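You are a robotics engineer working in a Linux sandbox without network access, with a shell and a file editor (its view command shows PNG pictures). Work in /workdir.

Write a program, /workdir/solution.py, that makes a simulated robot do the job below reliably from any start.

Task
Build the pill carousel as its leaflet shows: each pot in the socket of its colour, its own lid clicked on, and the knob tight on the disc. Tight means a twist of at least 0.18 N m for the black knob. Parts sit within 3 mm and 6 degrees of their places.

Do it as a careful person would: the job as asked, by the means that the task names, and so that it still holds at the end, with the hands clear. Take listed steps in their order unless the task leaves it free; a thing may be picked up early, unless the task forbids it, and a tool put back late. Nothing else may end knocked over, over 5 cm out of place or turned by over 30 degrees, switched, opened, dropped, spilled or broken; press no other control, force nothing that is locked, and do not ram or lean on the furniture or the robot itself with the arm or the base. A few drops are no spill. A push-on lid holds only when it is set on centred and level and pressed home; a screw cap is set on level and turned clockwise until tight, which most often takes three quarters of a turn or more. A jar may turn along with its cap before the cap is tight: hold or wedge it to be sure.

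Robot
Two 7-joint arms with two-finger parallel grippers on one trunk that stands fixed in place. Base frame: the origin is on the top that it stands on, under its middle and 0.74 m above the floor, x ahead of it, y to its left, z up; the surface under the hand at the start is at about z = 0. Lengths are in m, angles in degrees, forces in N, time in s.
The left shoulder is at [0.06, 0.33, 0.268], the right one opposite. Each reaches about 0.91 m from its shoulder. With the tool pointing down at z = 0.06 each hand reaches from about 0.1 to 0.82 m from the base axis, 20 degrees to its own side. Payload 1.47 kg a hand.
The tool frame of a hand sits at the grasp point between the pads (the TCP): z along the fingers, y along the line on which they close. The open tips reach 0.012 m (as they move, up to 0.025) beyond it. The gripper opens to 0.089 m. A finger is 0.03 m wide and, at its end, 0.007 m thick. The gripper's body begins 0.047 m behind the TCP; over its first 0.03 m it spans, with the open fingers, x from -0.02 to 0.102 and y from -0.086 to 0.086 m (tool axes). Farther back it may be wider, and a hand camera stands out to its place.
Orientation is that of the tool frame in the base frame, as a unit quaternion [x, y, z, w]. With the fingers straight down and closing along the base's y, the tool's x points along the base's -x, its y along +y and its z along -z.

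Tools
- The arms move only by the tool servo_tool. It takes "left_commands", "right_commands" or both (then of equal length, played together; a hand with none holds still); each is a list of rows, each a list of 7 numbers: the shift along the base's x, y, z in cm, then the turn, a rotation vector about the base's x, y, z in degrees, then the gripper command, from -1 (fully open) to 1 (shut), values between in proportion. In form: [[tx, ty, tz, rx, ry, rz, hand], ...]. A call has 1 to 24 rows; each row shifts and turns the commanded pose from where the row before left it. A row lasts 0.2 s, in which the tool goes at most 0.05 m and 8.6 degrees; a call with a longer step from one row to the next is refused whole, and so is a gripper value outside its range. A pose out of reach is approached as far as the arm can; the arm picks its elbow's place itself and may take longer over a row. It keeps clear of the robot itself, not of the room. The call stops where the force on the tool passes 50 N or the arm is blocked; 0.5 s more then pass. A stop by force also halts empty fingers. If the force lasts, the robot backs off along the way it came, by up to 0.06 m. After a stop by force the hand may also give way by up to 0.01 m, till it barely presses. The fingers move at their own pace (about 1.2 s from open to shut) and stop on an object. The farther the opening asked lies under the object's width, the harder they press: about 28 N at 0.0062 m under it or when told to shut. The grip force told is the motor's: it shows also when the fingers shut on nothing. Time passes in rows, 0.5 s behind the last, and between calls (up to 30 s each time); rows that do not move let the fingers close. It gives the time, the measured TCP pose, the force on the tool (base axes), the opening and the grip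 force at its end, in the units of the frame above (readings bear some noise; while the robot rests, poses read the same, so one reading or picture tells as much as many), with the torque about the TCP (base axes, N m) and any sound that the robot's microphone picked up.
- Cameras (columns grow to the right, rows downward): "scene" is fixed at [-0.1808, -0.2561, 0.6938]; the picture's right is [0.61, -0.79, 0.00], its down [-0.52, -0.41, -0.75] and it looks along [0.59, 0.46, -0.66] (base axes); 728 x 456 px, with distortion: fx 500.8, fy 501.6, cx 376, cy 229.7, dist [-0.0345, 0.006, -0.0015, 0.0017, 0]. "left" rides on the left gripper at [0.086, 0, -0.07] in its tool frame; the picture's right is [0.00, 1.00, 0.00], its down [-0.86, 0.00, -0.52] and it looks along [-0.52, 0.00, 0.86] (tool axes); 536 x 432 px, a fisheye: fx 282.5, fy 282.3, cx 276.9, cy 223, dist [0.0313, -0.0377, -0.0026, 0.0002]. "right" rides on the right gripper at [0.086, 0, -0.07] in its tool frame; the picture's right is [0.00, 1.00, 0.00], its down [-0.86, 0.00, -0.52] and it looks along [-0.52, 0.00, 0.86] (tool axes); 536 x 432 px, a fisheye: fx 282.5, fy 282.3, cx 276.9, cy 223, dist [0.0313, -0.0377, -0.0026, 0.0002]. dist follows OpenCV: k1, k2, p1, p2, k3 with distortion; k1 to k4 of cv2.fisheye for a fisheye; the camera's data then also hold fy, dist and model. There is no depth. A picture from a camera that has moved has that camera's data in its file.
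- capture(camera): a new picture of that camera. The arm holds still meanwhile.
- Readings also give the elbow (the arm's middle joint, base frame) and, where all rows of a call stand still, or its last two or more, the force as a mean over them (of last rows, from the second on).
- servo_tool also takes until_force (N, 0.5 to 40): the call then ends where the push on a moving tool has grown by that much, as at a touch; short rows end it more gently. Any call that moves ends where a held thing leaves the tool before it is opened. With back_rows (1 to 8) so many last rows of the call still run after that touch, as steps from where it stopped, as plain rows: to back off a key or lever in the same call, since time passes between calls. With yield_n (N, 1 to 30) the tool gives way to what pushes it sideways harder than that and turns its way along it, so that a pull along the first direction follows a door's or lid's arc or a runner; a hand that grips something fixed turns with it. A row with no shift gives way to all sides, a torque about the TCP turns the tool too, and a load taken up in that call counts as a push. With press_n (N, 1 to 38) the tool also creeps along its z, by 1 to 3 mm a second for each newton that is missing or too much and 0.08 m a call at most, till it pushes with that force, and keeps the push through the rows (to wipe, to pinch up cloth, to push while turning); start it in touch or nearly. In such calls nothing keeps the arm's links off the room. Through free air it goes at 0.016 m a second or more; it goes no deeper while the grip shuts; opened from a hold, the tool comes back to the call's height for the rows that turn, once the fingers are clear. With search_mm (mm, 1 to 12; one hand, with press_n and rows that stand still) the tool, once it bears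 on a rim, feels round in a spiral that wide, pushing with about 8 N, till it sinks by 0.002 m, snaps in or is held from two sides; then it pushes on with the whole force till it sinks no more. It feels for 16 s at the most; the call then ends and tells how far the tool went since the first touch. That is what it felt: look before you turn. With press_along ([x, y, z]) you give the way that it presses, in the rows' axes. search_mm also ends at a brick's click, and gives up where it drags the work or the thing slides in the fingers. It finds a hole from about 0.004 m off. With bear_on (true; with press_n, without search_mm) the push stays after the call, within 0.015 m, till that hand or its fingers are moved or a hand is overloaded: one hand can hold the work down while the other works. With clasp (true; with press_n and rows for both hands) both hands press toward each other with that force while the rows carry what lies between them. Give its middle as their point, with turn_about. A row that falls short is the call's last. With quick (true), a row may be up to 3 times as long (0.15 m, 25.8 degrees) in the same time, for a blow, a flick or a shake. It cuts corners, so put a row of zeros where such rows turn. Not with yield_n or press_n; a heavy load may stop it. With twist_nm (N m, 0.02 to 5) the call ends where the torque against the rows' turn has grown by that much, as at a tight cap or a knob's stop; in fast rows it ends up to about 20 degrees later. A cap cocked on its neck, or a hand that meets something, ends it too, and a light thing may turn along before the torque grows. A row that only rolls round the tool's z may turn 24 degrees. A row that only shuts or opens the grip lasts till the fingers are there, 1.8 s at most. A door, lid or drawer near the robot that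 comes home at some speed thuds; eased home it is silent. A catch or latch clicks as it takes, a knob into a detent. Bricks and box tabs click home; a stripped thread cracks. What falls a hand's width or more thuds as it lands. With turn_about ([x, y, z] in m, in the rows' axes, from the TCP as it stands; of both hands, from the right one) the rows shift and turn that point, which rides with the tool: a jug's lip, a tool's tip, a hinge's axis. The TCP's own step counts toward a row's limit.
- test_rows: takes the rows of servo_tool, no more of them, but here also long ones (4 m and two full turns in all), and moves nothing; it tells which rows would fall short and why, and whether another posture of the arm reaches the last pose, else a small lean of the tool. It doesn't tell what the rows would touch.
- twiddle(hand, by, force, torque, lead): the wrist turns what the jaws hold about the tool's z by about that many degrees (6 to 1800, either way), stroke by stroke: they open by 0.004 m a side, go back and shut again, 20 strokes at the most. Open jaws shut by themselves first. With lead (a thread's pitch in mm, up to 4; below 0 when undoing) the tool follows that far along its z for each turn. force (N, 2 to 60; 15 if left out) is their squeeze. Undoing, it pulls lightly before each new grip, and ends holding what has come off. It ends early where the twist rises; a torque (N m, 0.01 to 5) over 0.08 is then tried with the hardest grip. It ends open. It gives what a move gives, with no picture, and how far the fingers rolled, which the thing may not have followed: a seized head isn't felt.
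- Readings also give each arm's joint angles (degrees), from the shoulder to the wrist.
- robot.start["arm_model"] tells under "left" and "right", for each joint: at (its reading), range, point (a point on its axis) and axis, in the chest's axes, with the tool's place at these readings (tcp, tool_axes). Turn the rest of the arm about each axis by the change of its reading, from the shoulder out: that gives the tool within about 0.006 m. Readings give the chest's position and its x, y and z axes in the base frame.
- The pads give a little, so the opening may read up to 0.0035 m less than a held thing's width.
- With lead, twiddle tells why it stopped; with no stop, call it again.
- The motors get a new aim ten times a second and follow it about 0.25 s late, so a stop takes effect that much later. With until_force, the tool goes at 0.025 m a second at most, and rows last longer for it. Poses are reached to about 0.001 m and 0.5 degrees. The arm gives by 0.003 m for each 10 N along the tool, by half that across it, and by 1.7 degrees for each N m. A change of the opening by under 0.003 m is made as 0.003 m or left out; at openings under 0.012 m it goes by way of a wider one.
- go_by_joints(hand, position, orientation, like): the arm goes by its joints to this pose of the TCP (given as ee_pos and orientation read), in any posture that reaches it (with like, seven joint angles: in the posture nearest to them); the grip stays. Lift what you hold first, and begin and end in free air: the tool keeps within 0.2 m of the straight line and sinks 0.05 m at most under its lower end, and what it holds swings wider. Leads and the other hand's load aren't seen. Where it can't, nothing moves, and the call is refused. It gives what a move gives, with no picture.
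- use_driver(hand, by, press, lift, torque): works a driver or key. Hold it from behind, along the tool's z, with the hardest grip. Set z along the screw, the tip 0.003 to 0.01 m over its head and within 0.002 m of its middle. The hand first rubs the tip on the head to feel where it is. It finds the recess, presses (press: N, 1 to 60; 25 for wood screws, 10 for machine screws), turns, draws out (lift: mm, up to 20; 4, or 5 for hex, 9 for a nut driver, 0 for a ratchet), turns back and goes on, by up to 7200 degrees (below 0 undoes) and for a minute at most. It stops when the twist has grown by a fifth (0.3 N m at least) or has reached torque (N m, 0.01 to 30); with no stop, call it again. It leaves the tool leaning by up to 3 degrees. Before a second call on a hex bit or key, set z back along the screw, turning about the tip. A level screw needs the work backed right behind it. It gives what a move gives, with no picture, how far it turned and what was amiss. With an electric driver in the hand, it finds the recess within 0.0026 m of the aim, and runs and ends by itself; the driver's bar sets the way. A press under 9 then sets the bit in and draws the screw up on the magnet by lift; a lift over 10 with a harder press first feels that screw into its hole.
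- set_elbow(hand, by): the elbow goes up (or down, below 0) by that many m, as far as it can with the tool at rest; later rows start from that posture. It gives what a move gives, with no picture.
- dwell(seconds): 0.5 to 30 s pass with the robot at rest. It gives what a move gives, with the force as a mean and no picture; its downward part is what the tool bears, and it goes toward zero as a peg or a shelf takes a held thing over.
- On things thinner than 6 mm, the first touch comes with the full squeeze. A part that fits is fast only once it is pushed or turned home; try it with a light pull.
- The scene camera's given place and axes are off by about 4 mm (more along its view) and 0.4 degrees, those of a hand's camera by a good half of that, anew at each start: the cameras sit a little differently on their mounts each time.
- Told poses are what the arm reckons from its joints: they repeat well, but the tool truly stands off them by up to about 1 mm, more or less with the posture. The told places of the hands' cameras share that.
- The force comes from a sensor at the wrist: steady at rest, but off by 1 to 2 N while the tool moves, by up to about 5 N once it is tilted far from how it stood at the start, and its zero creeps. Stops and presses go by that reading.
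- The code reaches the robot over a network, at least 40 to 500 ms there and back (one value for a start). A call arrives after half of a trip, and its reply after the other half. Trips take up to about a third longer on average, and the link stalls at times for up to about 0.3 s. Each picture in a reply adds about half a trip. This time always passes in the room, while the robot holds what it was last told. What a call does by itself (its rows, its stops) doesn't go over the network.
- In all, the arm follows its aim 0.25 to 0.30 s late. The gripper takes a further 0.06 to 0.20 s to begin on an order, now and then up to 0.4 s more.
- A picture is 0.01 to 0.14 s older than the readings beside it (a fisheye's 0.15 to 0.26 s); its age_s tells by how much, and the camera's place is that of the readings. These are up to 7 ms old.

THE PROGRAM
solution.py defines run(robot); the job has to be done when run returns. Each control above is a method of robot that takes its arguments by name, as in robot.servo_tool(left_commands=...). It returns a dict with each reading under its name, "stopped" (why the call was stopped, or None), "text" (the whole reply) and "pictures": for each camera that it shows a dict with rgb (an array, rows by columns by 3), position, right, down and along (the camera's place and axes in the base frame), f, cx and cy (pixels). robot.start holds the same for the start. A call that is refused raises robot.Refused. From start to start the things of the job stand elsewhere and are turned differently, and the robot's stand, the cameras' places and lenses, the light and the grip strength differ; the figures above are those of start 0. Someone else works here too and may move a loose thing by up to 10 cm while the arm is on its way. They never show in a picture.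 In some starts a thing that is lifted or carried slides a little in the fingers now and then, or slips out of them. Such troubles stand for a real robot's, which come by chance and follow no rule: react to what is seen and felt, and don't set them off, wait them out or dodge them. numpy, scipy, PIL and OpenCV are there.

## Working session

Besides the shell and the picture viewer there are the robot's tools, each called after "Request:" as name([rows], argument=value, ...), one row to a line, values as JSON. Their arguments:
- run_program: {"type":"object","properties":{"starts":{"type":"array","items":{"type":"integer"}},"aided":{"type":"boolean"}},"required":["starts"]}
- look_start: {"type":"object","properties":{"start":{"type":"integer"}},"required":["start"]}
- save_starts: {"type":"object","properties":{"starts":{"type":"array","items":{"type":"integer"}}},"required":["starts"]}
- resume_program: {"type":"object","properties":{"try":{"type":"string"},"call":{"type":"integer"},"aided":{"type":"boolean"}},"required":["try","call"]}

Start 0 reads:
t: 0.0
left_ee_pos: [0.1858, 0.7102, 0.2888]
left_orientation: [0.0, 1.0, 0.0, 0.0]
left_contact_force: [0.0, 0.0, 0.0]
left_ft_torque: [0.0, 0.0, 0.0]
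left_gripper_width: 0.0888
left_finger_force: 0.0
left_joint angles: [-74.8, -15.1, 2.8, 122.6, 0.8, 72.5, 107.7]
left_elbow: [0.0559, 0.3051, 0.5649]
right_ee_pos: [0.3871, 0.061, 0.2887]
right_orientation: [0.0, 1.0, 0.0, 0.0]
right_contact_force: [0.0, 0.0, 0.0]
right_ft_torque: [0.0, 0.0, 0.0]
right_gripper_width: 0.0888
right_finger_force: 0.1
right_joint angles: [45.1, 6.0, 5.3, 99.7, -0.6, 74.3, -129.5]
right_elbow: [0.115, -0.2679, 0.554]
chest position: [-0.0003, 0.0001, 0.2681]
chest axes: [[1.0, 0.0003, 0.0], [-0.0003, 1.0, 0.0], [0.0, 0.0, 1.0]]
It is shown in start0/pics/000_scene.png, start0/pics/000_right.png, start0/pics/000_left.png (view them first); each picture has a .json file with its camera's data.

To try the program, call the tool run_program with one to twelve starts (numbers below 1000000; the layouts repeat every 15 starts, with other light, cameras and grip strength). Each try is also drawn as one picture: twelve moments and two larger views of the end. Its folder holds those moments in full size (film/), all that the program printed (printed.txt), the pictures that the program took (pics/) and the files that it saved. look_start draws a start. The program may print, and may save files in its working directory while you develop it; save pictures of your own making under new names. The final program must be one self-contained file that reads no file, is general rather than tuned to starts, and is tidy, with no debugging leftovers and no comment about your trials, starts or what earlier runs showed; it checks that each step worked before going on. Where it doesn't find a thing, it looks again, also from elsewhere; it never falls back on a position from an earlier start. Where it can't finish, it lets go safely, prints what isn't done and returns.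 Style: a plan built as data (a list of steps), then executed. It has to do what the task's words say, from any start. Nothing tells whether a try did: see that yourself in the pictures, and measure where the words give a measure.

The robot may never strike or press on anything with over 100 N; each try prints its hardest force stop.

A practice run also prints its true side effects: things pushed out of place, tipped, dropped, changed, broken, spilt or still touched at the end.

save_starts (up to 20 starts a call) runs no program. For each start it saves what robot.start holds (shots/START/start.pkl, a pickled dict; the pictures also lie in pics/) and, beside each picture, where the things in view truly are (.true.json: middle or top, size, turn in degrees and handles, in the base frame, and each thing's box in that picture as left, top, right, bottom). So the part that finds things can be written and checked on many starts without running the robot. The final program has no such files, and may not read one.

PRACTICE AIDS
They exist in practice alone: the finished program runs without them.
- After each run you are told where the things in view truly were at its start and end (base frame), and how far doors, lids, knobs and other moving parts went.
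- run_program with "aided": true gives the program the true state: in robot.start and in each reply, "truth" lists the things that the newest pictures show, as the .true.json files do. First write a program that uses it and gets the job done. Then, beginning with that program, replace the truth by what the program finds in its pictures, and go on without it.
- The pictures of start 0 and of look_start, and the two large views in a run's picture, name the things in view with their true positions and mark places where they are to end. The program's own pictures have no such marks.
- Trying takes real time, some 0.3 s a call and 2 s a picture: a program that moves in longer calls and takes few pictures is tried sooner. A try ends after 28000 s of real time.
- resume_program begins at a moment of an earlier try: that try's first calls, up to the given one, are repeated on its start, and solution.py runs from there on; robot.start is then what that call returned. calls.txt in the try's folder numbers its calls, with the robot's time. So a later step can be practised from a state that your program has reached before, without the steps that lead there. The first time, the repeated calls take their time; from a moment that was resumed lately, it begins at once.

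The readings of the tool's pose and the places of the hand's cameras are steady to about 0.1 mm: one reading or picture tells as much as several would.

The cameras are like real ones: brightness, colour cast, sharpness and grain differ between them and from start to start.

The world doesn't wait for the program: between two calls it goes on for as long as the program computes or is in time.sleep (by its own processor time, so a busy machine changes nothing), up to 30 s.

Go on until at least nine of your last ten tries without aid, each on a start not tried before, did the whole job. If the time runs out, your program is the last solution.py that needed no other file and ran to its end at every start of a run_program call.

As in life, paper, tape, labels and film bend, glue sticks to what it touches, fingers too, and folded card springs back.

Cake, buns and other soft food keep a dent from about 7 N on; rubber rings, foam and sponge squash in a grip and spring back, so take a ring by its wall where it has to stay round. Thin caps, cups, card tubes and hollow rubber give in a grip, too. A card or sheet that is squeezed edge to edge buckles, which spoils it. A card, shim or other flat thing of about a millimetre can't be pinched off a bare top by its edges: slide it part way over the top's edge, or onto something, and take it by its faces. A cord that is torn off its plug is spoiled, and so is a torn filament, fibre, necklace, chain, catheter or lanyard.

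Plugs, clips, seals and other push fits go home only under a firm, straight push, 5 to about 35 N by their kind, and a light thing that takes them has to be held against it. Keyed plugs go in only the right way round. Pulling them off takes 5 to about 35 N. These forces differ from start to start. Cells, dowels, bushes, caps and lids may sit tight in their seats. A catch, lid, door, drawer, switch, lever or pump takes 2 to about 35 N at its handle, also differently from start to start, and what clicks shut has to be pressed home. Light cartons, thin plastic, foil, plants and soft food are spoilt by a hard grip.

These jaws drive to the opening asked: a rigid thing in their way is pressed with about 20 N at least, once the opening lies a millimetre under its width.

```bash
cd /workdir; ls -laR . | head -50; cat start0/pics/*.json; nproc; python3 -c "import cv2, scipy, numpy; print(cv2.__version__, scipy.__version__, numpy.__version__)"; pip list 2>/dev/null
```

```text
.:
total 16
drwxr-xr-x  4 agent agent 4096 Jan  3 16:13 .
drwxr-xr-x 22 root  root  4096 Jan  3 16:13 ..
drwxr-xr-x  2 agent agent 4096 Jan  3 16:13 pics
drwxr-xr-x  3 agent agent 4096 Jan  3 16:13 start0

./pics:
total 8
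drwxr-xr-x 2 agent agent 4096 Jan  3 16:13 .
drwxr-xr-x 4 agent agent 4096 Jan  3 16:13 ..

./start0:
total 12
drwxr-xr-x 3 agent agent 4096 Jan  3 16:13 .
drwxr-xr-x 4 agent agent 4096 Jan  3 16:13 ..
drwxr-xr-x 2 agent agent 4096 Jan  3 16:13 pics

./start0/pics:
total 1128
drwxr-xr-x 2 agent agent   4096 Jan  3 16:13 .
drwxr-xr-x 3 agent agent   4096 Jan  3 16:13 ..
-rw-r--r-- 1 agent agent    272 Jan  1  1970 000_left.json
-rw-r--r-- 1 agent agent 330581 Jan  1  1970 000_left.png
-rw-r--r-- 1 agent agent    273 Jan  1  1970 000_right.json
-rw-r--r-- 1 agent agent 365074 Jan  1  1970 000_right.png
-rw-r--r-- 1 agent agent    277 Jan  1  1970 000_scene.json
-rw-r--r-- 1 agent agent 433883 Jan  1  1970 000_scene.png
{"position": [0.0998, 0.7088, 0.3584], "right": [-0.0003, 1.0, 0.0005], "down": [0.8564, 0.0001, 0.5163], "along": [0.5163, 0.0006, -0.8564], "f": 282.5, "cx": 276.9, "cy": 223.0, "fy": 282.3, "dist": [0.0313, -0.0377, -0.0026, 0.0002], "model": "fisheye", "age_s": 0.186}{"position": [0.3004, 0.0618, 0.3581], "right": [-0.0004, 1.0, 0.0009], "down": [0.8561, -0.0001, 0.5168], "along": [0.5168, 0.0011, -0.8561], "f": 282.5, "cx": 276.9, "cy": 223.0, "fy": 282.3, "dist": [0.0313, -0.0377, -0.0026, 0.0002], "model": "fisheye", "age_s": 0.234}{"position": [-0.1808, -0.2561, 0.6938], "right": [0.612, -0.7908, 0.0], "down": [-0.5243, -0.4058, -0.7487], "along": [0.5921, 0.4582, -0.6629], "f": 500.8, "cx": 376.0, "cy": 229.7, "fy": 501.6, "dist": [-0.0345, 0.006, -0.0015, 0.0017, 0], "model": "radial", "age_s": 0.089}2
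4.12.0 1.16.1 2.3.5
```

View /workdir/start0/pics/000_scene.png

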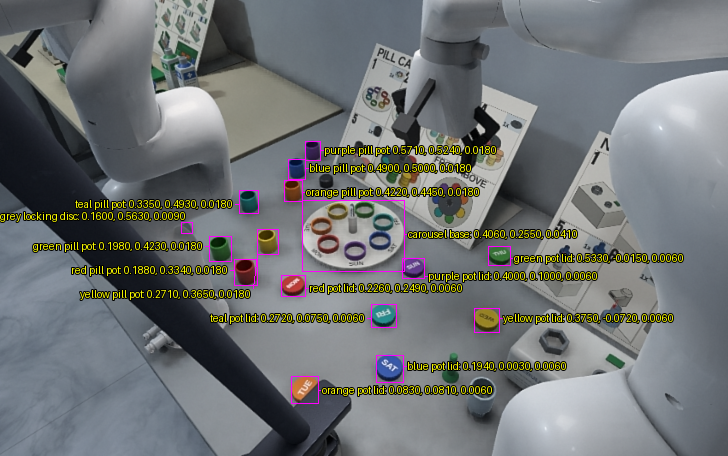

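View /workdir/start0/pics/000_right.png

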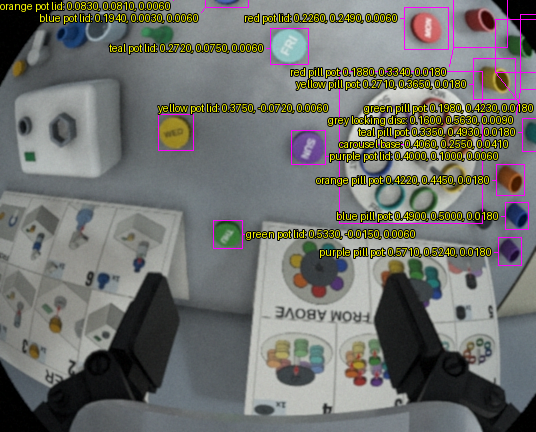

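View /workdir/start0/pics/000_left.png

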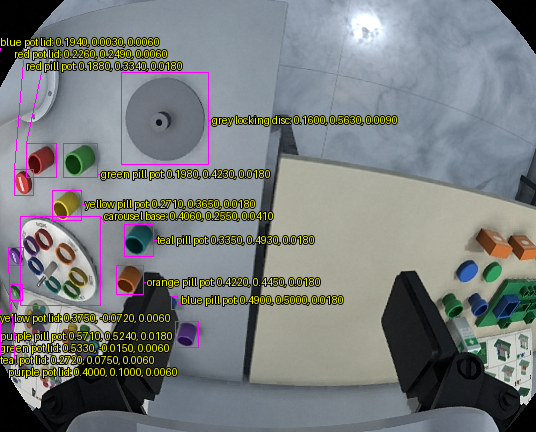

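Request:
save_starts(starts=[0,1,2,3,4,5,6,7,8,9,10,11,12,13,14])

```text
shots/0: start.pkl, pics/000_scene.true.json, pics/000_right.true.json, pics/000_left.true.json
shots/1: start.pkl, pics/000_scene.true.json, pics/000_right.true.json, pics/000_left.true.json
shots/2: start.pkl, pics/000_scene.true.json, pics/000_right.true.json, pics/000_left.true.json
shots/3: start.pkl, pics/000_scene.true.json, pics/000_right.true.json, pics/000_left.true.json
shots/4: start.pkl, pics/000_scene.true.json, pics/000_right.true.json, pics/000_left.true.json
shots/5: start.pkl, pics/000_scene.true.json, pics/000_right.true.json, pics/000_left.true.json
shots/6: start.pkl, pics/000_scene.true.json, pics/000_right.true.json, pics/000_left.true.json
shots/7: start.pkl, pics/000_scene.true.json, pics/000_right.true.json, pics/000_left.true.json
shots/8: start.pkl, pics/000_scene.true.json, pics/000_right.true.json, pics/000_left.true.json
shots/9: start.pkl, pics/000_scene.true.json, pics/000_right.true.json, pics/000_left.true.json
shots/10: start.pkl, pics/000_scene.true.json, pics/000_right.true.json, pics/000_left.true.json
shots/11: start.pkl, pics/000_scene.true.json, pics/000_right.true.json, pics/000_left.true.json
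shots/12: start.pkl, pics/000_scene.true.json, pics/000_right.true.json, pics/000_left.true.json
shots/13: start.pkl, pics/000_scene.true.json, pics/000_right.true.json, pics/000_left.true.json
shots/14: start.pkl, pics/000_scene.true.json, pics/000_right.true.json, pics/000_left.true.json
```

```bash
cd /workdir; ls -R shots/0; python3 -c "
import pickle
s=pickle.load(open('shots/0/start.pkl','rb'))
for k,v in s.items():
    if k=='pictures':
        for c,p in v.items():
            print(c,{a:(b.shape if a=='rgb' else b) for a,b in p.items()})
    else: print(k,repr(v))
"; python3 -m json.tool shots/0/pics/000_scene.true.json --compact; echo; python3 -m json.tool shots/0/pics/000_left.true.json --compact
```

```text
shots/0:
pics
start.pkl

shots/0/pics:
000_left.json
000_left.png
000_left.true.json
000_right.json
000_right.png
000_right.true.json
000_scene.json
000_scene.png
000_scene.true.json
stopped None
text 't: 0.0\nleft_ee_pos: [0.1858, 0.7102, 0.2888]\nleft_orientation: [0.0, 1.0, 0.0, 0.0]\nleft_contact_force: [0.0, 0.0, 0.0]\nleft_ft_torque: [0.0, 0.0, 0.0]\nleft_gripper_width: 0.0888\nleft_finger_force: 0.0\nleft_joint angles: [-74.8, -15.1, 2.8, 122.6, 0.8, 72.5, 107.7]\nleft_elbow: [0.0559, 0.3051, 0.5649]\nright_ee_pos: [0.3871, 0.061, 0.2887]\nright_orientation: [0.0, 1.0, 0.0, 0.0]\nright_contact_force: [0.0, 0.0, 0.0]\nright_ft_torque: [0.0, 0.0, 0.0]\nright_gripper_width: 0.0888\nright_finger_force: 0.1\nright_joint angles: [45.1, 6.0, 5.3, 99.7, -0.6, 74.3, -129.5]\nright_elbow: [0.115, -0.2679, 0.554]\nchest position: [-0.0003, 0.0001, 0.2681]\nchest axes: [[1.0, 0.0003, 0.0], [-0.0003, 1.0, 0.0], [0.0, 0.0, 1.0]]'
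t 0.0
left_ee_pos [0.1858, 0.7102, 0.2888]
left_orientation [0.0, 1.0, 0.0, 0.0]
left_contact_force [0.0, 0.0, 0.0]
left_ft_torque [0.0, 0.0, 0.0]
left_gripper_width 0.0888
left_finger_force 0.0
left_joint angles [-74.8, -15.1, 2.8, 122.6, 0.8, 72.5, 107.7]
left_elbow [0.0559, 0.3051, 0.5649]
right_ee_pos [0.3871, 0.061, 0.2887]
right_orientation [0.0, 1.0, 0.0, 0.0]
right_contact_force [0.0, 0.0, 0.0]
right_ft_torque [0.0, 0.0, 0.0]
right_gripper_width 0.0888
right_finger_force 0.1
right_joint angles [45.1, 6.0, 5.3, 99.7, -0.6, 74.3, -129.5]
right_elbow [0.115, -0.2679, 0.554]
chest position [-0.0003, 0.0001, 0.2681]
chest axes [[1.0, 0.0003, 0.0], [-0.0003, 1.0, 0.0], [0.0, 0.0, 1.0]]
scene {'position': array([-0.1808, -0.2561,  0.6938]), 'right': array([ 0.612 , -0.7908,  0.    ]), 'down': array([-0.5243, -0.4058, -0.7487]), 'along': array([ 0.5921,  0.4582, -0.6629]), 'f': 500.8, 'cx': 376.0, 'cy': 229.7, 'fy': 501.6, 'dist': array([-0.0345,  0.006 , -0.0015,  0.0017,  0.    ]), 'model': 'radial', 'age_s': 0.089, 'rgb': (456, 728, 3)}
right {'position': array([0.3004, 0.0618, 0.3581]), 'right': array([-4.e-04,  1.e+00,  9.e-04]), 'down': array([ 8.561e-01, -1.000e-04,  5.168e-01]), 'along': array([ 0.5168,  0.0011, -0.8561]), 'f': 282.5, 'cx': 276.9, 'cy': 223.0, 'fy': 282.3, 'dist': array([ 0.0313, -0.0377, -0.0026,  0.0002]), 'model': 'fisheye', 'age_s': 0.234, 'rgb': (432, 536, 3)}
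left {'position': array([0.0998, 0.7088, 0.3584]), 'right': array([-3.e-04,  1.e+00,  5.e-04]), 'down': array([8.564e-01, 1.000e-04, 5.163e-01]), 'along': array([ 5.163e-01,  6.000e-04, -8.564e-01]), 'f': 282.5, 'cx': 276.9, 'cy': 223.0, 'fy': 282.3, 'dist': array([ 0.0313, -0.0377, -0.0026,  0.0002]), 'model': 'fisheye', 'age_s': 0.186, 'rgb': (432, 536, 3)}
arm_model {'left': {'at': [-74.8, -15.11, 2.8, 122.59, 0.76, 72.5, 107.68], 'range': [[-175.0, 175.0], [-116.0, 118.0], [-175.0, 175.0], [-3.0, 181.0], [-175.0, 175.0], [-95.0, 178.0], [-175.0, 175.0]], 'point': [[0.06, 0.33, 0.0], [0.06, 0.33, 0.0], [0.04, 0.2563, 0.2829], [0.0557, 0.3045, 0.2966], [0.1629, 0.6376, 0.2675], [0.1629, 0.6376, 0.2675], [0.186, 0.71, 0.1705]], 'axis': [[0.0, 0.0, -1.0], [-0.965, 0.2621, 0.0], [0.0683, 0.2515, -0.9654], [-0.9515, 0.3073, 0.0127], [-0.2895, -0.9087, 0.3007], [-0.9528, 0.3036, 0.0001], [0.0001, 0.0, 1.0]], 'slides': [False, False, False, False, False, False, False], 'tcp': [0.186, 0.71, 0.0207], 'tool_axes': [[-1.0, -0.0001, 0.0001], [-0.0001, 1.0, 0.0], [-0.0001, 0.0, -1.0]]}, 'right': {'at': [45.13, 6.03, 5.26, 99.7, -0.58, 74.25, -129.5], 'range': [[-175.0, 175.0], [-116.0, 118.0], [-175.0, 175.0], [-3.0, 181.0], [-175.0, 175.0], [-95.0, 178.0], [-175.0, 175.0]], 'point': [[0.06, -0.33, 0.0], [0.06, -0.33, 0.0], [0.0817, -0.3082, 0.2914], [0.115, -0.2679, 0.2859], [0.3386, 0.0022, 0.2678], [0.3386, 0.0022, 0.2678], [0.387, 0.0609, 0.1708]], 'axis': [[0.0, 0.0, 1.0], [-0.7087, 0.7055, 0.0], [0.0741, 0.0745, 0.9945], [-0.77, 0.638, 0.0096], [0.6122, 0.7429, -0.2707], [-0.7718, 0.6359, -0.0002], [0.0006, 0.0004, -1.0]], 'slides': [False, False, False, False, False, False, False], 'tcp': [0.3871, 0.061, 0.021], 'tool_axes': [[-1.0, -0.0003, -0.0006], [-0.0003, 1.0, 0.0004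], [0.0006, 0.0004, -1.0]]}}
{"time_s":0.0,"things":[{"name":"carousel base","centre":[0.406,0.255,0.041],"size":[0.212,0.212,0.082],"yaw":82.0,"tilt":0,"foot_top_z":[0.0,0.082],"box":[302,200,404,271]},{"name":"red pill pot","centre":[0.188,0.334,0.018],"size":[0.036,0.036,0.036],"yaw":-114.0,"tilt":0,"foot_top_z":[0.0,0.036],"box":[234,259,257,285]},{"name":"orange pill pot","centre":[0.422,0.445,0.018],"size":[0.036,0.036,0.036],"yaw":86.0,"tilt":0,"foot_top_z":[0.0,0.036],"box":[284,180,302,201]},{"name":"yellow pill pot","centre":[0.271,0.365,0.018],"size":[0.036,0.036,0.036],"yaw":-147.0,"tilt":0,"foot_top_z":[0.0,0.036],"box":[257,229,278,254]},{"name":"green pill pot","centre":[0.198,0.423,0.018],"size":[0.036,0.036,0.036],"yaw":-140.0,"tilt":0,"foot_top_z":[0.0,0.036],"box":[209,236,231,261]},{"name":"teal pill pot","centre":[0.335,0.493,0.018],"size":[0.036,0.036,0.036],"yaw":120.0,"tilt":0,"foot_top_z":[0.0,0.036],"box":[239,190,258,213]},{"name":"blue pill pot","centre":[0.49,0.5,0.018],"size":[0.036,0.036,0.036],"yaw":-59.0,"tilt":0,"foot_top_z":[0.0,0.036],"box":[288,159,305,179]},{"name":"purple pill pot","centre":[0.571,0.524,0.018],"size":[0.036,0.036,0.036],"yaw":34.0,"tilt":0,"foot_top_z":[0.0,0.036],"box":[305,141,320,160]},{"name":"grey locking disc","centre":[0.16,0.563,0.009],"size":[0.112,0.112,0.017],"yaw":144.0,"tilt":0,"foot_top_z":[0.0,0.017],"box":[181,222,192,233]},{"name":"red pot lid","centre":[0.226,0.249,0.006],"size":[0.042,0.042,0.012],"yaw":178.0,"tilt":0,"foot_top_z":[0.0,0.012],"box":[281,275,305,296]},{"name":"orange pot lid","centre":[0.083,0.081,0.006],"size":[0.042,0.042,0.012],"yaw":9.0,"tilt":0,"foot_top_z":[0.0,0.012],"box":[291,376,318,403]},{"name":"yellow pot lid","centre":[0.375,-0.072,0.006],"size":[0.042,0.042,0.012],"yaw":97.0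,"tilt":0,"foot_top_z":[0.0,0.012],"box":[474,308,499,332]},{"name":"green pot lid","centre":[0.533,-0.015,0.006],"size":[0.042,0.042,0.012],"yaw":-33.0,"tilt":0,"foot_top_z":[0.0,0.012],"box":[488,246,510,265]},{"name":"teal pot lid","centre":[0.272,0.075,0.006],"size":[0.042,0.042,0.012],"yaw":152.0,"tilt":0,"foot_top_z":[0.0,0.012],"box":[371,304,396,327]},{"name":"blue pot lid","centre":[0.194,0.003,0.006],"size":[0.042,0.042,0.012],"yaw":-93.0,"tilt":0,"foot_top_z":[0.0,0.012],"box":[376,355,403,382]},{"name":"purple pot lid","centre":[0.4,0.1,0.006],"size":[0.042,0.042,0.012],"yaw":-20.0,"tilt":0,"foot_top_z":[0.0,0.012],"box":[402,258,424,278]}]}

{"time_s":0.0,"things":[{"name":"carousel base","centre":[0.406,0.255,0.041],"size":[0.212,0.212,0.082],"yaw":82.0,"tilt":0,"foot_top_z":[0.0,0.082],"box":[20,216,100,305]},{"name":"red pill pot","centre":[0.188,0.334,0.018],"size":[0.036,0.036,0.036],"yaw":-114.0,"tilt":0,"foot_top_z":[0.0,0.036],"box":[26,143,56,177]},{"name":"orange pill pot","centre":[0.422,0.445,0.018],"size":[0.036,0.036,0.036],"yaw":86.0,"tilt":0,"foot_top_z":[0.0,0.036],"box":[116,265,143,294]},{"name":"yellow pill pot","centre":[0.271,0.365,0.018],"size":[0.036,0.036,0.036],"yaw":-147.0,"tilt":0,"foot_top_z":[0.0,0.036],"box":[52,190,81,220]},{"name":"green pill pot","centre":[0.198,0.423,0.018],"size":[0.036,0.036,0.036],"yaw":-140.0,"tilt":0,"foot_top_z":[0.0,0.036],"box":[63,143,97,177]},{"name":"teal pill pot","centre":[0.335,0.493,0.018],"size":[0.036,0.036,0.036],"yaw":120.0,"tilt":0,"foot_top_z":[0.0,0.036],"box":[124,224,153,256]},{"name":"blue pill pot","centre":[0.49,0.5,0.018],"size":[0.036,0.036,0.036],"yaw":-59.0,"tilt":0,"foot_top_z":[0.0,0.036],"box":[171,296,177,309]},{"name":"purple pill pot","centre":[0.571,0.524,0.018],"size":[0.036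,0.036,0.036],"yaw":34.0,"tilt":0,"foot_top_z":[0.0,0.036],"box":[175,321,198,347]},{"name":"grey locking disc","centre":[0.16,0.563,0.009],"size":[0.112,0.112,0.017],"yaw":144.0,"tilt":0,"foot_top_z":[0.0,0.017],"box":[121,72,208,164]},{"name":"red pot lid","centre":[0.226,0.249,0.006],"size":[0.042,0.042,0.012],"yaw":178.0,"tilt":0,"foot_top_z":[0.0,0.012],"box":[14,169,33,195]},{"name":"orange pot lid","centre":[0.083,0.081,0.006],"size":[0.042,0.042,0.012],"yaw":9.0,"tilt":0,"foot_top_z":[0.0,0.012]},{"name":"yellow pot lid","centre":[0.375,-0.072,0.006],"size":[0.042,0.042,0.012],"yaw":97.0,"tilt":0,"foot_top_z":[0.0,0.012],"box":[-22,236,-12,252]},{"name":"green pot lid","centre":[0.533,-0.015,0.006],"size":[0.042,0.042,0.012],"yaw":-33.0,"tilt":0,"foot_top_z":[0.0,0.012],"box":[9,284,22,300]},{"name":"teal pot lid","centre":[0.272,0.075,0.006],"size":[0.042,0.042,0.012],"yaw":152.0,"tilt":0,"foot_top_z":[0.0,0.012],"box":[-15,198,-2,218]},{"name":"blue pot lid","centre":[0.194,0.003,0.006],"size":[0.042,0.042,0.012],"yaw":-93.0,"tilt":0,"foot_top_z":[0.0,0.012],"box":[-34,168,-22,191]},{"name":"purple pot lid","centre":[0.4,0.1,0.006],"size":[0.042,0.042,0.012],"yaw":-20.0,"tilt":0,"foot_top_z":[0.0,0.012],"box":[8,247,23,265]}]}
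```

```bash
cd /workdir; mkdir -p v; python3 -c "
import pickle,cv2,numpy as np,json
for cam in ['scene','left','right']:
  ims=[]
  for i in range(15):
    s=pickle.load(open(f'shots/{i}/start.pkl','rb'))
    p=s['pictures'][cam] if 'pictures' in s else s[cam]
    im=p['rgb'][:,:,::-1].copy()
    cv2.putText(im,str(i),(5,25),0,0.9,(0,255,255),2)
    ims.append(im)
  ims.append(ims[0]*0)
  for k in range(4):
    q=ims[4*k:4*k+4]
    cv2.imwrite(f'v/{cam}_{k}.png',np.vstack([np.hstack(q[:2]),np.hstack(q[2:])]))
for i in range(15):
    s=pickle.load(open(f'shots/{i}/start.pkl','rb'))
    T={}
    for cam in ['scene','left','right']:
        for t in json.load(open(f'shots/{i}/pics/000_{cam}.true.json'))['things']: T[t['name']]=t
    print(i,s['left_ee_pos'],s['right_ee_pos'],s['left_orientation'],s['right_orientation'],list(s.keys())[-5:])
    for n,t in T.items(): print('   ',n,t['centre'],t['size'],t['yaw'],t['tilt'],[ (k,v) for k,v in t.items() if k not in ('name','centre','size','yaw','tilt','box','foot_top_z')])
"
```

```text
0 [0.1858, 0.7102, 0.2888] [0.3871, 0.061, 0.2887] [0.0, 1.0, 0.0, 0.0] [0.0, 1.0, 0.0, 0.0] ['right_elbow', 'chest position', 'chest axes', 'pictures', 'arm_model']
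    carousel base [0.406, 0.255, 0.041] [0.212, 0.212, 0.082] 82.0 0 []
    red pill pot [0.188, 0.334, 0.018] [0.036, 0.036, 0.036] -114.0 0 []
    orange pill pot [0.422, 0.445, 0.018] [0.036, 0.036, 0.036] 86.0 0 []
    yellow pill pot [0.271, 0.365, 0.018] [0.036, 0.036, 0.036] -147.0 0 []
    green pill pot [0.198, 0.423, 0.018] [0.036, 0.036, 0.036] -140.0 0 []
    teal pill pot [0.335, 0.493, 0.018] [0.036, 0.036, 0.036] 120.0 0 []
    blue pill pot [0.49, 0.5, 0.018] [0.036, 0.036, 0.036] -59.0 0 []
    purple pill pot [0.571, 0.524, 0.018] [0.036, 0.036, 0.036] 34.0 0 []
    grey locking disc [0.16, 0.563, 0.009] [0.112, 0.112, 0.017] 144.0 0 []
    red pot lid [0.226, 0.249, 0.006] [0.042, 0.042, 0.012] 178.0 0 []
    orange pot lid [0.083, 0.081, 0.006] [0.042, 0.042, 0.012] 9.0 0 []
    yellow pot lid [0.375, -0.072, 0.006] [0.042, 0.042, 0.012] 97.0 0 []
    green pot lid [0.533, -0.015, 0.006] [0.042, 0.042, 0.012] -33.0 0 []
    teal pot lid [0.272, 0.075, 0.006] [0.042, 0.042, 0.012] 152.0 0 []
    blue pot lid [0.194, 0.003, 0.006] [0.042, 0.042, 0.012] -93.0 0 []
    purple pot lid [0.4, 0.1, 0.006] [0.042, 0.042, 0.012] -20.0 0 []
1 [0.4376, 0.4681, 0.3002] [0.3879, 0.0512, 0.336] [-0.001, 1.0, -0.002, 0.0] [0.0, 1.0, 0.0, 0.0] ['right_elbow', 'chest position', 'chest axes', 'pictures', 'arm_model']
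    carousel base [0.375, 0.24, 0.041] [0.212, 0.212, 0.082] -91.0 0 []
    red pill pot [0.184, 0.372, 0.018] [0.036, 0.036, 0.036] 18.0 0 []
    orange pill pot [0.485, 0.58, 0.018] [0.036, 0.036, 0.036] 12.0 0 []
    yellow pill pot [0.196, 0.255, 0.018] [0.036, 0.036, 0.036] 161.0 0 []
    green pill pot [0.393, 0.488, 0.018] [0.036, 0.036, 0.036] -176.0 0 []
    teal pill pot [0.296, 0.47, 0.018] [0.036, 0.036, 0.036] 151.0 0 []
    blue pill pot [0.314, 0.622, 0.018] [0.036, 0.036, 0.036] 170.0 0 []
    purple pill pot [0.329, 0.403, 0.018] [0.036, 0.036, 0.036] -44.0 0 []
    grey locking disc [0.181, 0.575, 0.009] [0.112, 0.112, 0.017] 60.0 0 []
    red pot lid [0.21, 0.168, 0.006] [0.042, 0.042, 0.012] -138.0 0 []
    orange pot lid [0.366, 0.039, 0.006] [0.042, 0.042, 0.012] 80.0 0 []
    yellow pot lid [0.436, 0.089, 0.006] [0.042, 0.042, 0.012] -4.0 0 []
    green pot lid [0.369, -0.058, 0.006] [0.042, 0.042, 0.012] -145.0 0 []
    teal pot lid [0.453, -0.032, 0.006] [0.042, 0.042, 0.012] -157.0 0 []
    blue pot lid [0.072, 0.097, 0.006] [0.042, 0.042, 0.012] -137.0 0 []
    purple pot lid [0.218, 0.075, 0.006] [0.042, 0.042, 0.012] -25.0 0 []
2 [0.0686, 0.7305, 0.2892] [0.434, -0.3298, 0.2885] [0.0, 1.0, 0.0, 0.0] [0.0, 1.0, 0.0, 0.0] ['right_elbow', 'chest position', 'chest axes', 'pictures', 'arm_model']
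    carousel base [0.232, 0.333, 0.041] [0.212, 0.212, 0.082] -75.0 0 []
    red pill pot [0.106, 0.495, 0.018] [0.036, 0.036, 0.036] 8.0 0 []
    orange pill pot [0.173, 0.509, 0.018] [0.036, 0.036, 0.036] 103.0 0 []
    yellow pill pot [0.297, 0.515, 0.018] [0.036, 0.036, 0.036] -159.0 0 []
    green pill pot [0.02, 0.416, 0.018] [0.036, 0.036, 0.036] 125.0 0 []
    teal pill pot [0.0, 0.57, 0.018] [0.036, 0.036, 0.036] 74.0 0 []
    blue pill pot [0.035, 0.206, 0.018] [0.036, 0.036, 0.036] -164.0 0 []
    purple pill pot [0.272, 0.583, 0.018] [0.036, 0.036, 0.036] 50.0 0 []
    grey locking disc [0.137, 0.607, 0.009] [0.112, 0.112, 0.017] -176.0 0 []
    red pot lid [0.406, 0.028, 0.006] [0.042, 0.042, 0.012] 28.0 0 []
    orange pot lid [0.15, 0.074, 0.006] [0.042, 0.042, 0.012] 176.0 0 []
    yellow pot lid [0.315, 0.054, 0.006] [0.042, 0.042, 0.012] 172.0 0 []
    green pot lid [0.162, 0.16, 0.006] [0.042, 0.042, 0.012] -120.0 0 []
    teal pot lid [0.426, 0.144, 0.006] [0.042, 0.042, 0.012] -46.0 0 []
    blue pot lid [0.352, 0.152, 0.006] [0.042, 0.042, 0.012] -56.0 0 []
    purple pot lid [0.146, -0.045, 0.006] [0.042, 0.042, 0.012] 35.0 0 []
3 [0.3723, 0.3464, 0.3428] [0.5492, -0.3303, 0.3434] [-0.001, 1.0, 0.0, -0.001] [0.001, 1.0, -0.001, 0.0] ['right_elbow', 'chest position', 'chest axes', 'pictures', 'arm_model']
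    carousel base [0.407, 0.186, 0.041] [0.212, 0.212, 0.082] -104.0 0 []
    red pill pot [0.49, 0.512, 0.018] [0.036, 0.036, 0.036] -74.0 0 []
    orange pill pot [0.543, 0.412, 0.018] [0.036, 0.036, 0.036] -19.0 0 []
    yellow pill pot [0.525, 0.326, 0.018] [0.036, 0.036, 0.036] 142.0 0 []
    green pill pot [0.58, 0.508, 0.018] [0.036, 0.036, 0.036] -44.0 0 []
    teal pill pot [0.244, 0.409, 0.018] [0.036, 0.036, 0.036] 114.0 0 []
    blue pill pot [0.395, 0.414, 0.018] [0.036, 0.036, 0.036] 46.0 0 []
    purple pill pot [0.249, 0.275, 0.018] [0.036, 0.036, 0.036] -170.0 0 []
    grey locking disc [0.294, 0.571, 0.009] [0.112, 0.112, 0.017] -62.0 0 []
    red pot lid [0.146, 0.033, 0.006] [0.042, 0.042, 0.012] 173.0 0 []
    orange pot lid [0.423, -0.131, 0.006] [0.042, 0.042, 0.012] -71.0 0 []
    yellow pot lid [0.314, -0.051, 0.006] [0.042, 0.042, 0.012] 163.0 0 []
    green pot lid [0.417, -0.019, 0.006] [0.042, 0.042, 0.012] 125.0 0 []
    teal pot lid [0.33, 0.027, 0.006] [0.042, 0.042, 0.012] 45.0 0 []
    blue pot lid [0.171, 0.246, 0.006] [0.042, 0.042, 0.012] 61.0 0 []
    purple pot lid [0.21, 0.003, 0.006] [0.042, 0.042, 0.012] 41.0 0 []
4 [0.3364, 0.5206, 0.3667] [0.3847, 0.0719, 0.332] [0.0, 1.0, 0.0, 0.0] [0.0, 1.0, 0.0, 0.0] ['right_elbow', 'chest position', 'chest axes', 'pictures', 'arm_model']
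    carousel base [0.36, 0.195, 0.041] [0.212, 0.212, 0.082] -108.0 0 []
    red pill pot [0.195, 0.38, 0.018] [0.036, 0.036, 0.036] 149.0 0 []
    orange pill pot [0.595, 0.492, 0.018] [0.036, 0.036, 0.036] 125.0 0 []
    yellow pill pot [0.21, 0.537, 0.018] [0.036, 0.036, 0.036] 70.0 0 []
    green pill pot [0.484, 0.575, 0.018] [0.036, 0.036, 0.036] -10.0 0 []
    teal pill pot [0.475, 0.329, 0.018] [0.036, 0.036, 0.036] -105.0 0 []
    blue pill pot [0.206, 0.253, 0.018] [0.036, 0.036, 0.036] 75.0 0 []
    purple pill pot [0.278, 0.585, 0.018] [0.036, 0.036, 0.036] 39.0 0 []
    grey locking disc [0.372, 0.538, 0.009] [0.112, 0.112, 0.017] 81.0 0 []
    red pot lid [0.133, -0.031, 0.006] [0.042, 0.042, 0.012] 172.0 0 []
    orange pot lid [0.137, 0.268, 0.006] [0.042, 0.042, 0.012] 94.0 0 []
    yellow pot lid [0.353, -0.078, 0.006] [0.042, 0.042, 0.012] -126.0 0 []
    green pot lid [0.224, 0.459, 0.006] [0.042, 0.042, 0.012] -90.0 0 []
    teal pot lid [0.332, 0.025, 0.006] [0.042, 0.042, 0.012] 148.0 0 []
    blue pot lid [0.121, 0.192, 0.006] [0.042, 0.042, 0.012] 106.0 0 []
    purple pot lid [0.528, -0.037, 0.006] [0.042, 0.042, 0.012] 122.0 0 []
5 [0.4032, 0.4218, 0.294] [0.4625, 0.0059, 0.2959] [0.0, 1.0, 0.0, 0.0] [0.001, 1.0, 0.0, -0.001] ['right_elbow', 'chest position', 'chest axes', 'pictures', 'arm_model']
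    carousel base [0.35, 0.24, 0.041] [0.212, 0.212, 0.082] -99.0 0 []
    red pill pot [0.44, 0.612, 0.018] [0.036, 0.036, 0.036] -73.0 0 []
    orange pill pot [0.455, 0.458, 0.018] [0.036, 0.036, 0.036] -155.0 0 []
    yellow pill pot [0.207, 0.113, 0.018] [0.036, 0.036, 0.036] -17.0 0 []
    green pill pot [0.533, 0.589, 0.018] [0.036, 0.036, 0.036] -140.0 0 []
    teal pill pot [0.292, 0.486, 0.018] [0.036, 0.036, 0.036] -112.0 0 []
    blue pill pot [0.427, 0.546, 0.018] [0.036, 0.036, 0.036] 81.0 0 []
    purple pill pot [0.39, 0.401, 0.018] [0.036, 0.036, 0.036] 117.0 0 []
    grey locking disc [0.316, 0.6, 0.009] [0.112, 0.112, 0.017] -65.0 0 []
    red pot lid [0.18, 0.335, 0.006] [0.042, 0.042, 0.012] -4.0 0 []
    orange pot lid [0.274, -0.041, 0.006] [0.042, 0.042, 0.012] 23.0 0 []
    yellow pot lid [0.341, -0.046, 0.006] [0.042, 0.042, 0.012] -14.0 0 []
    green pot lid [0.176, 0.228, 0.006] [0.042, 0.042, 0.012] -59.0 0 []
    teal pot lid [0.504, -0.005, 0.006] [0.042, 0.042, 0.012] 158.0 0 []
    blue pot lid [0.112, 0.057, 0.006] [0.042, 0.042, 0.012] 109.0 0 []
    purple pot lid [0.417, 0.043, 0.006] [0.042, 0.042, 0.012] -98.0 0 []
6 [0.0682, 0.7303, 0.3104] [0.4628, 0.0154, 0.3094] [0.0, 1.0, 0.0, 0.0] [0.0, 1.0, 0.0, 0.001] ['chest position', 'chest axes', 'head pan, tilt', 'pictures', 'arm_model']
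    carousel base [0.235, 0.347, 0.041] [0.212, 0.212, 0.082] -81.0 0 []
    red pill pot [-0.001, 0.415, 0.018] [0.036, 0.036, 0.036] -4.0 0 []
    orange pill pot [0.077, 0.439, 0.018] [0.036, 0.036, 0.036] -167.0 0 []
    yellow pill pot [0.112, 0.499, 0.018] [0.036, 0.036, 0.036] -88.0 0 []
    green pill pot [0.293, 0.702, 0.018] [0.036, 0.036, 0.036] 20.0 0 []
    teal pill pot [0.286, 0.569, 0.018] [0.036, 0.036, 0.036] 173.0 0 []
    blue pill pot [0.056, 0.23, 0.018] [0.036, 0.036, 0.036] -53.0 0 []
    purple pill pot [0.271, 0.502, 0.018] [0.036, 0.036, 0.036] -87.0 0 []
    grey locking disc [0.134, 0.657, 0.009] [0.112, 0.112, 0.017] -147.0 0 []
    red pot lid [0.293, 0.155, 0.006] [0.042, 0.042, 0.012] -76.0 0 []
    orange pot lid [0.292, 0.019, 0.006] [0.042, 0.042, 0.012] 162.0 0 []
    yellow pot lid [0.092, 0.037, 0.006] [0.042, 0.042, 0.012] 118.0 0 []
    green pot lid [0.09, 0.118, 0.006] [0.042, 0.042, 0.012] 170.0 0 []
    teal pot lid [0.358, 0.159, 0.006] [0.042, 0.042, 0.012] 87.0 0 []
    blue pot lid [0.367, 0.026, 0.006] [0.042, 0.042, 0.012] 64.0 0 []
    purple pot lid [0.203, 0.179, 0.006] [0.042, 0.042, 0.012] -96.0 0 []
7 [0.3675, 0.5395, 0.3657] [0.4629, 0.0014, 0.2671] [-0.001, 1.0, -0.001, 0.0] [0.0, 1.0, 0.0, 0.0] ['right_elbow', 'chest position', 'chest axes', 'pictures', 'arm_model']
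    carousel base [0.393, 0.248, 0.041] [0.212, 0.212, 0.082] -99.0 0 []
    red pill pot [0.251, 0.493, 0.018] [0.036, 0.036, 0.036] -67.0 0 []
    orange pill pot [0.245, 0.399, 0.018] [0.036, 0.036, 0.036] 172.0 0 []
    yellow pill pot [0.172, 0.207, 0.018] [0.036, 0.036, 0.036] 159.0 0 []
    green pill pot [0.452, 0.405, 0.018] [0.036, 0.036, 0.036] 37.0 0 []
    teal pill pot [0.168, 0.302, 0.018] [0.036, 0.036, 0.036] -10.0 0 []
    blue pill pot [0.558, 0.52, 0.018] [0.036, 0.036, 0.036] 28.0 0 []
    purple pill pot [0.323, 0.434, 0.018] [0.036, 0.036, 0.036] 133.0 0 []
    grey locking disc [0.417, 0.539, 0.009] [0.112, 0.112, 0.017] 60.0 0 []
    red pot lid [0.297, 0.053, 0.006] [0.042, 0.042, 0.012] -118.0 0 []
    orange pot lid [0.12, -0.014, 0.006] [0.042, 0.042, 0.012] -123.0 0 []
    yellow pot lid [0.355, -0.021, 0.006] [0.042, 0.042, 0.012] 71.0 0 []
    green pot lid [0.22, 0.07, 0.006] [0.042, 0.042, 0.012] -95.0 0 []
    teal pot lid [0.393, 0.041, 0.006] [0.042, 0.042, 0.012] -48.0 0 []
    blue pot lid [0.289, -0.075, 0.006] [0.042, 0.042, 0.012] -108.0 0 []
    purple pot lid [0.122, 0.068, 0.006] [0.042, 0.042, 0.012] -45.0 0 []
8 [0.4284, 0.4761, 0.3367] [0.462, 0.0316, 0.3205] [0.0, 1.0, 0.0, 0.0] [-0.001, 1.0, -0.001, 0.0] ['right_elbow', 'chest position', 'chest axes', 'pictures', 'arm_model']
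    carousel base [0.384, 0.185, 0.041] [0.212, 0.212, 0.082] -100.0 0 []
    red pill pot [0.17, 0.401, 0.018] [0.036, 0.036, 0.036] -92.0 0 []
    orange pill pot [0.397, 0.355, 0.018] [0.036, 0.036, 0.036] 154.0 0 []
    yellow pill pot [0.227, 0.385, 0.018] [0.036, 0.036, 0.036] 166.0 0 []
    green pill pot [0.506, 0.39, 0.018] [0.036, 0.036, 0.036] 59.0 0 []
    teal pill pot [0.55, 0.513, 0.018] [0.036, 0.036, 0.036] -8.0 0 []
    blue pill pot [0.203, 0.262, 0.018] [0.036, 0.036, 0.036] -16.0 0 []
    purple pill pot [0.456, 0.56, 0.018] [0.036, 0.036, 0.036] -174.0 0 []
    grey locking disc [0.273, 0.563, 0.009] [0.112, 0.112, 0.017] 30.0 0 []
    red pot lid [0.428, -0.002, 0.006] [0.042, 0.042, 0.012] 8.0 0 []
    orange pot lid [0.202, 0.123, 0.006] [0.042, 0.042, 0.012] 82.0 0 []
    yellow pot lid [0.337, -0.029, 0.006] [0.042, 0.042, 0.012] -167.0 0 []
    green pot lid [0.342, -0.106, 0.006] [0.042, 0.042, 0.012] 86.0 0 []
    teal pot lid [0.184, -0.11, 0.006] [0.042, 0.042, 0.012] -90.0 0 []
    blue pot lid [0.491, -0.066, 0.006] [0.042, 0.042, 0.012] 175.0 0 []
    purple pot lid [0.168, 0.026, 0.006] [0.042, 0.042, 0.012] 122.0 0 []
9 [0.4043, 0.4969, 0.2627] [0.3898, 0.034, 0.3195] [0.001, 1.0, 0.001, 0.0] [-0.001, 1.0, 0.0, 0.0] ['right_elbow', 'chest position', 'chest axes', 'pictures', 'arm_model']
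    carousel base [0.342, 0.291, 0.041] [0.212, 0.212, 0.082] -93.0 0 []
    red pill pot [0.184, 0.357, 0.018] [0.036, 0.036, 0.036] -100.0 0 []
    orange pill pot [0.335, 0.58, 0.018] [0.036, 0.036, 0.036] 21.0 0 []
    yellow pill pot [0.198, 0.436, 0.018] [0.036, 0.036, 0.036] 13.0 0 []
    green pill pot [0.125, 0.518, 0.018] [0.036, 0.036, 0.036] -179.0 0 []
    teal pill pot [0.17, 0.288, 0.018] [0.036, 0.036, 0.036] -50.0 0 []
    blue pill pot [0.29, 0.496, 0.018] [0.036, 0.036, 0.036] -118.0 0 []
    purple pill pot [0.469, 0.426, 0.018] [0.036, 0.036, 0.036] 88.0 0 []
    grey locking disc [0.449, 0.6, 0.009] [0.112, 0.112, 0.017] 77.0 0 []
    red pot lid [0.391, 0.063, 0.006] [0.042, 0.042, 0.012] -90.0 0 []
    orange pot lid [0.359, -0.085, 0.006] [0.042, 0.042, 0.012] 92.0 0 []
    yellow pot lid [0.303, 0.052, 0.006] [0.042, 0.042, 0.012] -171.0 0 []
    green pot lid [0.124, 0.195, 0.006] [0.042, 0.042, 0.012] -67.0 0 []
    teal pot lid [0.23, 0.051, 0.006] [0.042, 0.042, 0.012] -108.0 0 []
    blue pot lid [0.436, -0.015, 0.006] [0.042, 0.042, 0.012] -140.0 0 []
    purple pot lid [0.101, 0.094, 0.006] [0.042, 0.042, 0.012] -23.0 0 []
10 [0.3734, 0.4455, 0.3622] [0.434, -0.3299, 0.3572] [0.0, 1.0, 0.0, 0.0] [0.0, 1.0, -0.001, 0.001] ['right_elbow', 'chest position', 'chest axes', 'pictures', 'arm_model']
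    carousel base [0.347, 0.236, 0.041] [0.212, 0.212, 0.082] -96.0 0 []
    red pill pot [0.48, 0.402, 0.018] [0.036, 0.036, 0.036] -169.0 0 []
    orange pill pot [0.197, 0.284, 0.018] [0.036, 0.036, 0.036] 56.0 0 []
    yellow pill pot [0.178, 0.088, 0.018] [0.036, 0.036, 0.036] 148.0 0 []
    green pill pot [0.352, 0.455, 0.018] [0.036, 0.036, 0.036] -164.0 0 []
    teal pill pot [0.149, 0.166, 0.018] [0.036, 0.036, 0.036] -104.0 0 []
    blue pill pot [0.43, 0.523, 0.018] [0.036, 0.036, 0.036] -28.0 0 []
    purple pill pot [0.158, 0.366, 0.018] [0.036, 0.036, 0.036] -163.0 0 []
    grey locking disc [0.263, 0.63, 0.009] [0.112, 0.112, 0.017] -27.0 0 []
    red pot lid [0.35, -0.074, 0.006] [0.042, 0.042, 0.012] -33.0 0 []
    orange pot lid [0.243, 0.006, 0.006] [0.042, 0.042, 0.012] 27.0 0 []
    yellow pot lid [0.422, -0.067, 0.006] [0.042, 0.042, 0.012] 92.0 0 []
    green pot lid [0.441, 0.018, 0.006] [0.042, 0.042, 0.012] 90.0 0 []
    teal pot lid [0.354, 0.043, 0.006] [0.042, 0.042, 0.012] -97.0 0 []
    blue pot lid [0.292, 0.075, 0.006] [0.042, 0.042, 0.012] 111.0 0 []
    purple pot lid [0.046, 0.1, 0.006] [0.042, 0.042, 0.012] 8.0 0 []
11 [0.3407, 0.3957, 0.3441] [0.5498, -0.3302, 0.3575] [0.0, 1.0, 0.0, 0.0] [0.0, 1.0, 0.0, 0.001] ['right_elbow', 'chest position', 'chest axes', 'pictures', 'arm_model']
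    carousel base [0.364, 0.2, 0.041] [0.212, 0.212, 0.082] -101.0 0 []
    red pill pot [0.546, 0.506, 0.018] [0.036, 0.036, 0.036] -104.0 0 []
    orange pill pot [0.465, 0.37, 0.018] [0.036, 0.036, 0.036] 89.0 0 []
    yellow pill pot [0.113, 0.124, 0.018] [0.036, 0.036, 0.036] -128.0 0 []
    green pill pot [0.522, 0.425, 0.018] [0.036, 0.036, 0.036] -108.0 0 []
    teal pill pot [0.133, 0.237, 0.018] [0.036, 0.036, 0.036] -54.0 0 []
    blue pill pot [0.285, 0.415, 0.018] [0.036, 0.036, 0.036] 115.0 0 []
    purple pill pot [0.272, 0.531, 0.018] [0.036, 0.036, 0.036] 136.0 0 []
    grey locking disc [0.415, 0.516, 0.009] [0.112, 0.112, 0.017] -72.0 0 []
    red pot lid [0.258, 0.027, 0.006] [0.042, 0.042, 0.012] -57.0 0 []
    orange pot lid [0.133, 0.043, 0.006] [0.042, 0.042, 0.012] -20.0 0 []
    yellow pot lid [0.335, 0.019, 0.006] [0.042, 0.042, 0.012] 30.0 0 []
    green pot lid [0.239, 0.355, 0.006] [0.042, 0.042, 0.012] 163.0 0 []
    teal pot lid [0.418, -0.009, 0.006] [0.042, 0.042, 0.012] -44.0 0 []
    blue pot lid [0.307, -0.077, 0.006] [0.042, 0.042, 0.012] -88.0 0 []
    purple pot lid [0.367, 0.354, 0.006] [0.042, 0.042, 0.012] 124.0 0 []
12 [0.3492, 0.5377, 0.3532] [0.5498, -0.3302, 0.2163] [0.0, 1.0, 0.0, -0.001] [0.0, 1.0, 0.0, 0.001] ['right_elbow', 'chest position', 'chest axes', 'pictures', 'arm_model']
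    carousel base [0.294, 0.27, 0.041] [0.212, 0.212, 0.082] -83.0 0 []
    red pill pot [0.296, 0.637, 0.018] [0.036, 0.036, 0.036] -54.0 0 []
    orange pill pot [0.106, 0.252, 0.018] [0.036, 0.036, 0.036] 119.0 0 []
    yellow pill pot [0.291, 0.484, 0.018] [0.036, 0.036, 0.036] -14.0 0 []
    green pill pot [0.041, 0.243, 0.018] [0.036, 0.036, 0.036] 172.0 0 []
    teal pill pot [0.228, 0.556, 0.018] [0.036, 0.036, 0.036] -57.0 0 []
    blue pill pot [0.376, 0.462, 0.018] [0.036, 0.036, 0.036] -9.0 0 []
    purple pill pot [0.363, 0.566, 0.018] [0.036, 0.036, 0.036] 23.0 0 []
    grey locking disc [0.113, 0.509, 0.009] [0.112, 0.112, 0.017] 149.0 0 []
    red pot lid [0.345, 0.023, 0.006] [0.042, 0.042, 0.012] 86.0 0 []
    orange pot lid [0.239, 0.086, 0.006] [0.042, 0.042, 0.012] 166.0 0 []
    yellow pot lid [0.251, -0.021, 0.006] [0.042, 0.042, 0.012] 163.0 0 []
    green pot lid [0.146, 0.134, 0.006] [0.042, 0.042, 0.012] 159.0 0 []
    teal pot lid [0.333, 0.094, 0.006] [0.042, 0.042, 0.012] -84.0 0 []
    blue pot lid [0.111, -0.043, 0.006] [0.042, 0.042, 0.012] 7.0 0 []
    purple pot lid [0.398, 0.112, 0.006] [0.042, 0.042, 0.012] -76.0 0 []
13 [0.4112, 0.5243, 0.326] [0.4583, 0.066, 0.2663] [0.001, 1.0, 0.0, 0.0] [0.0, 1.0, 0.0, 0.0] ['right_elbow', 'chest position', 'chest axes', 'pictures', 'arm_model']
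    carousel base [0.328, 0.258, 0.041] [0.212, 0.212, 0.082] -96.0 0 []
    red pill pot [0.191, 0.377, 0.018] [0.036, 0.036, 0.036] 132.0 0 []
    orange pill pot [0.432, 0.102, 0.018] [0.036, 0.036, 0.036] 91.0 0 []
    yellow pill pot [0.42, 0.451, 0.018] [0.036, 0.036, 0.036] -10.0 0 []
    green pill pot [0.083, 0.467, 0.018] [0.036, 0.036, 0.036] 146.0 0 []
    teal pill pot [0.39, 0.587, 0.018] [0.036, 0.036, 0.036] 109.0 0 []
    blue pill pot [0.338, 0.428, 0.018] [0.036, 0.036, 0.036] 87.0 0 []
    purple pill pot [0.474, 0.533, 0.018] [0.036, 0.036, 0.036] 149.0 0 []
    grey locking disc [0.266, 0.613, 0.009] [0.112, 0.112, 0.017] 128.0 0 []
    red pot lid [0.458, 0.023, 0.006] [0.042, 0.042, 0.012] -65.0 0 []
    orange pot lid [0.132, 0.094, 0.006] [0.042, 0.042, 0.012] 144.0 0 []
    yellow pot lid [0.336, 0.019, 0.006] [0.042, 0.042, 0.012] -107.0 0 []
    green pot lid [0.235, 0.111, 0.006] [0.042, 0.042, 0.012] -111.0 0 []
    teal pot lid [0.167, -0.007, 0.006] [0.042, 0.042, 0.012] -83.0 0 []
    blue pot lid [0.282, -0.046, 0.006] [0.042, 0.042, 0.012] 102.0 0 []
    purple pot lid [0.343, 0.094, 0.006] [0.042, 0.042, 0.012] -144.0 0 []
14 [0.3557, 0.5343, 0.3579] [0.5048, 0.0618, 0.2666] [0.0, 1.0, 0.001, 0.001] [0.0, 1.0, 0.0, 0.001] ['right_elbow', 'chest position', 'chest axes', 'pictures', 'arm_model']
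    carousel base [0.387, 0.233, 0.041] [0.212, 0.212, 0.082] -92.0 0 []
    red pill pot [0.199, 0.294, 0.018] [0.036, 0.036, 0.036] 88.0 0 []
    orange pill pot [0.243, 0.489, 0.018] [0.036, 0.036, 0.036] 153.0 0 []
    yellow pill pot [0.322, 0.614, 0.018] [0.036, 0.036, 0.036] 95.0 0 []
    green pill pot [0.486, 0.401, 0.018] [0.036, 0.036, 0.036] 90.0 0 []
    teal pill pot [0.272, 0.42, 0.018] [0.036, 0.036, 0.036] -6.0 0 []
    blue pill pot [0.178, 0.405, 0.018] [0.036, 0.036, 0.036] -30.0 0 []
    purple pill pot [0.352, 0.413, 0.018] [0.036, 0.036, 0.036] 152.0 0 []
    grey locking disc [0.429, 0.569, 0.009] [0.112, 0.112, 0.017] -74.0 0 []
    red pot lid [0.362, 0.07, 0.006] [0.042, 0.042, 0.012] 41.0 0 []
    orange pot lid [0.271, 0.075, 0.006] [0.042, 0.042, 0.012] 147.0 0 []
    yellow pot lid [0.347, -0.062, 0.006] [0.042, 0.042, 0.012] -154.0 0 []
    green pot lid [0.112, 0.217, 0.006] [0.042, 0.042, 0.012] -153.0 0 []
    teal pot lid [0.452, 0.001, 0.006] [0.042, 0.042, 0.012] -113.0 0 []
    blue pot lid [0.125, -0.06, 0.006] [0.042, 0.042, 0.012] 29.0 0 []
    purple pot lid [0.418, -0.112, 0.006] [0.042, 0.042, 0.012] -3.0 0 []
```

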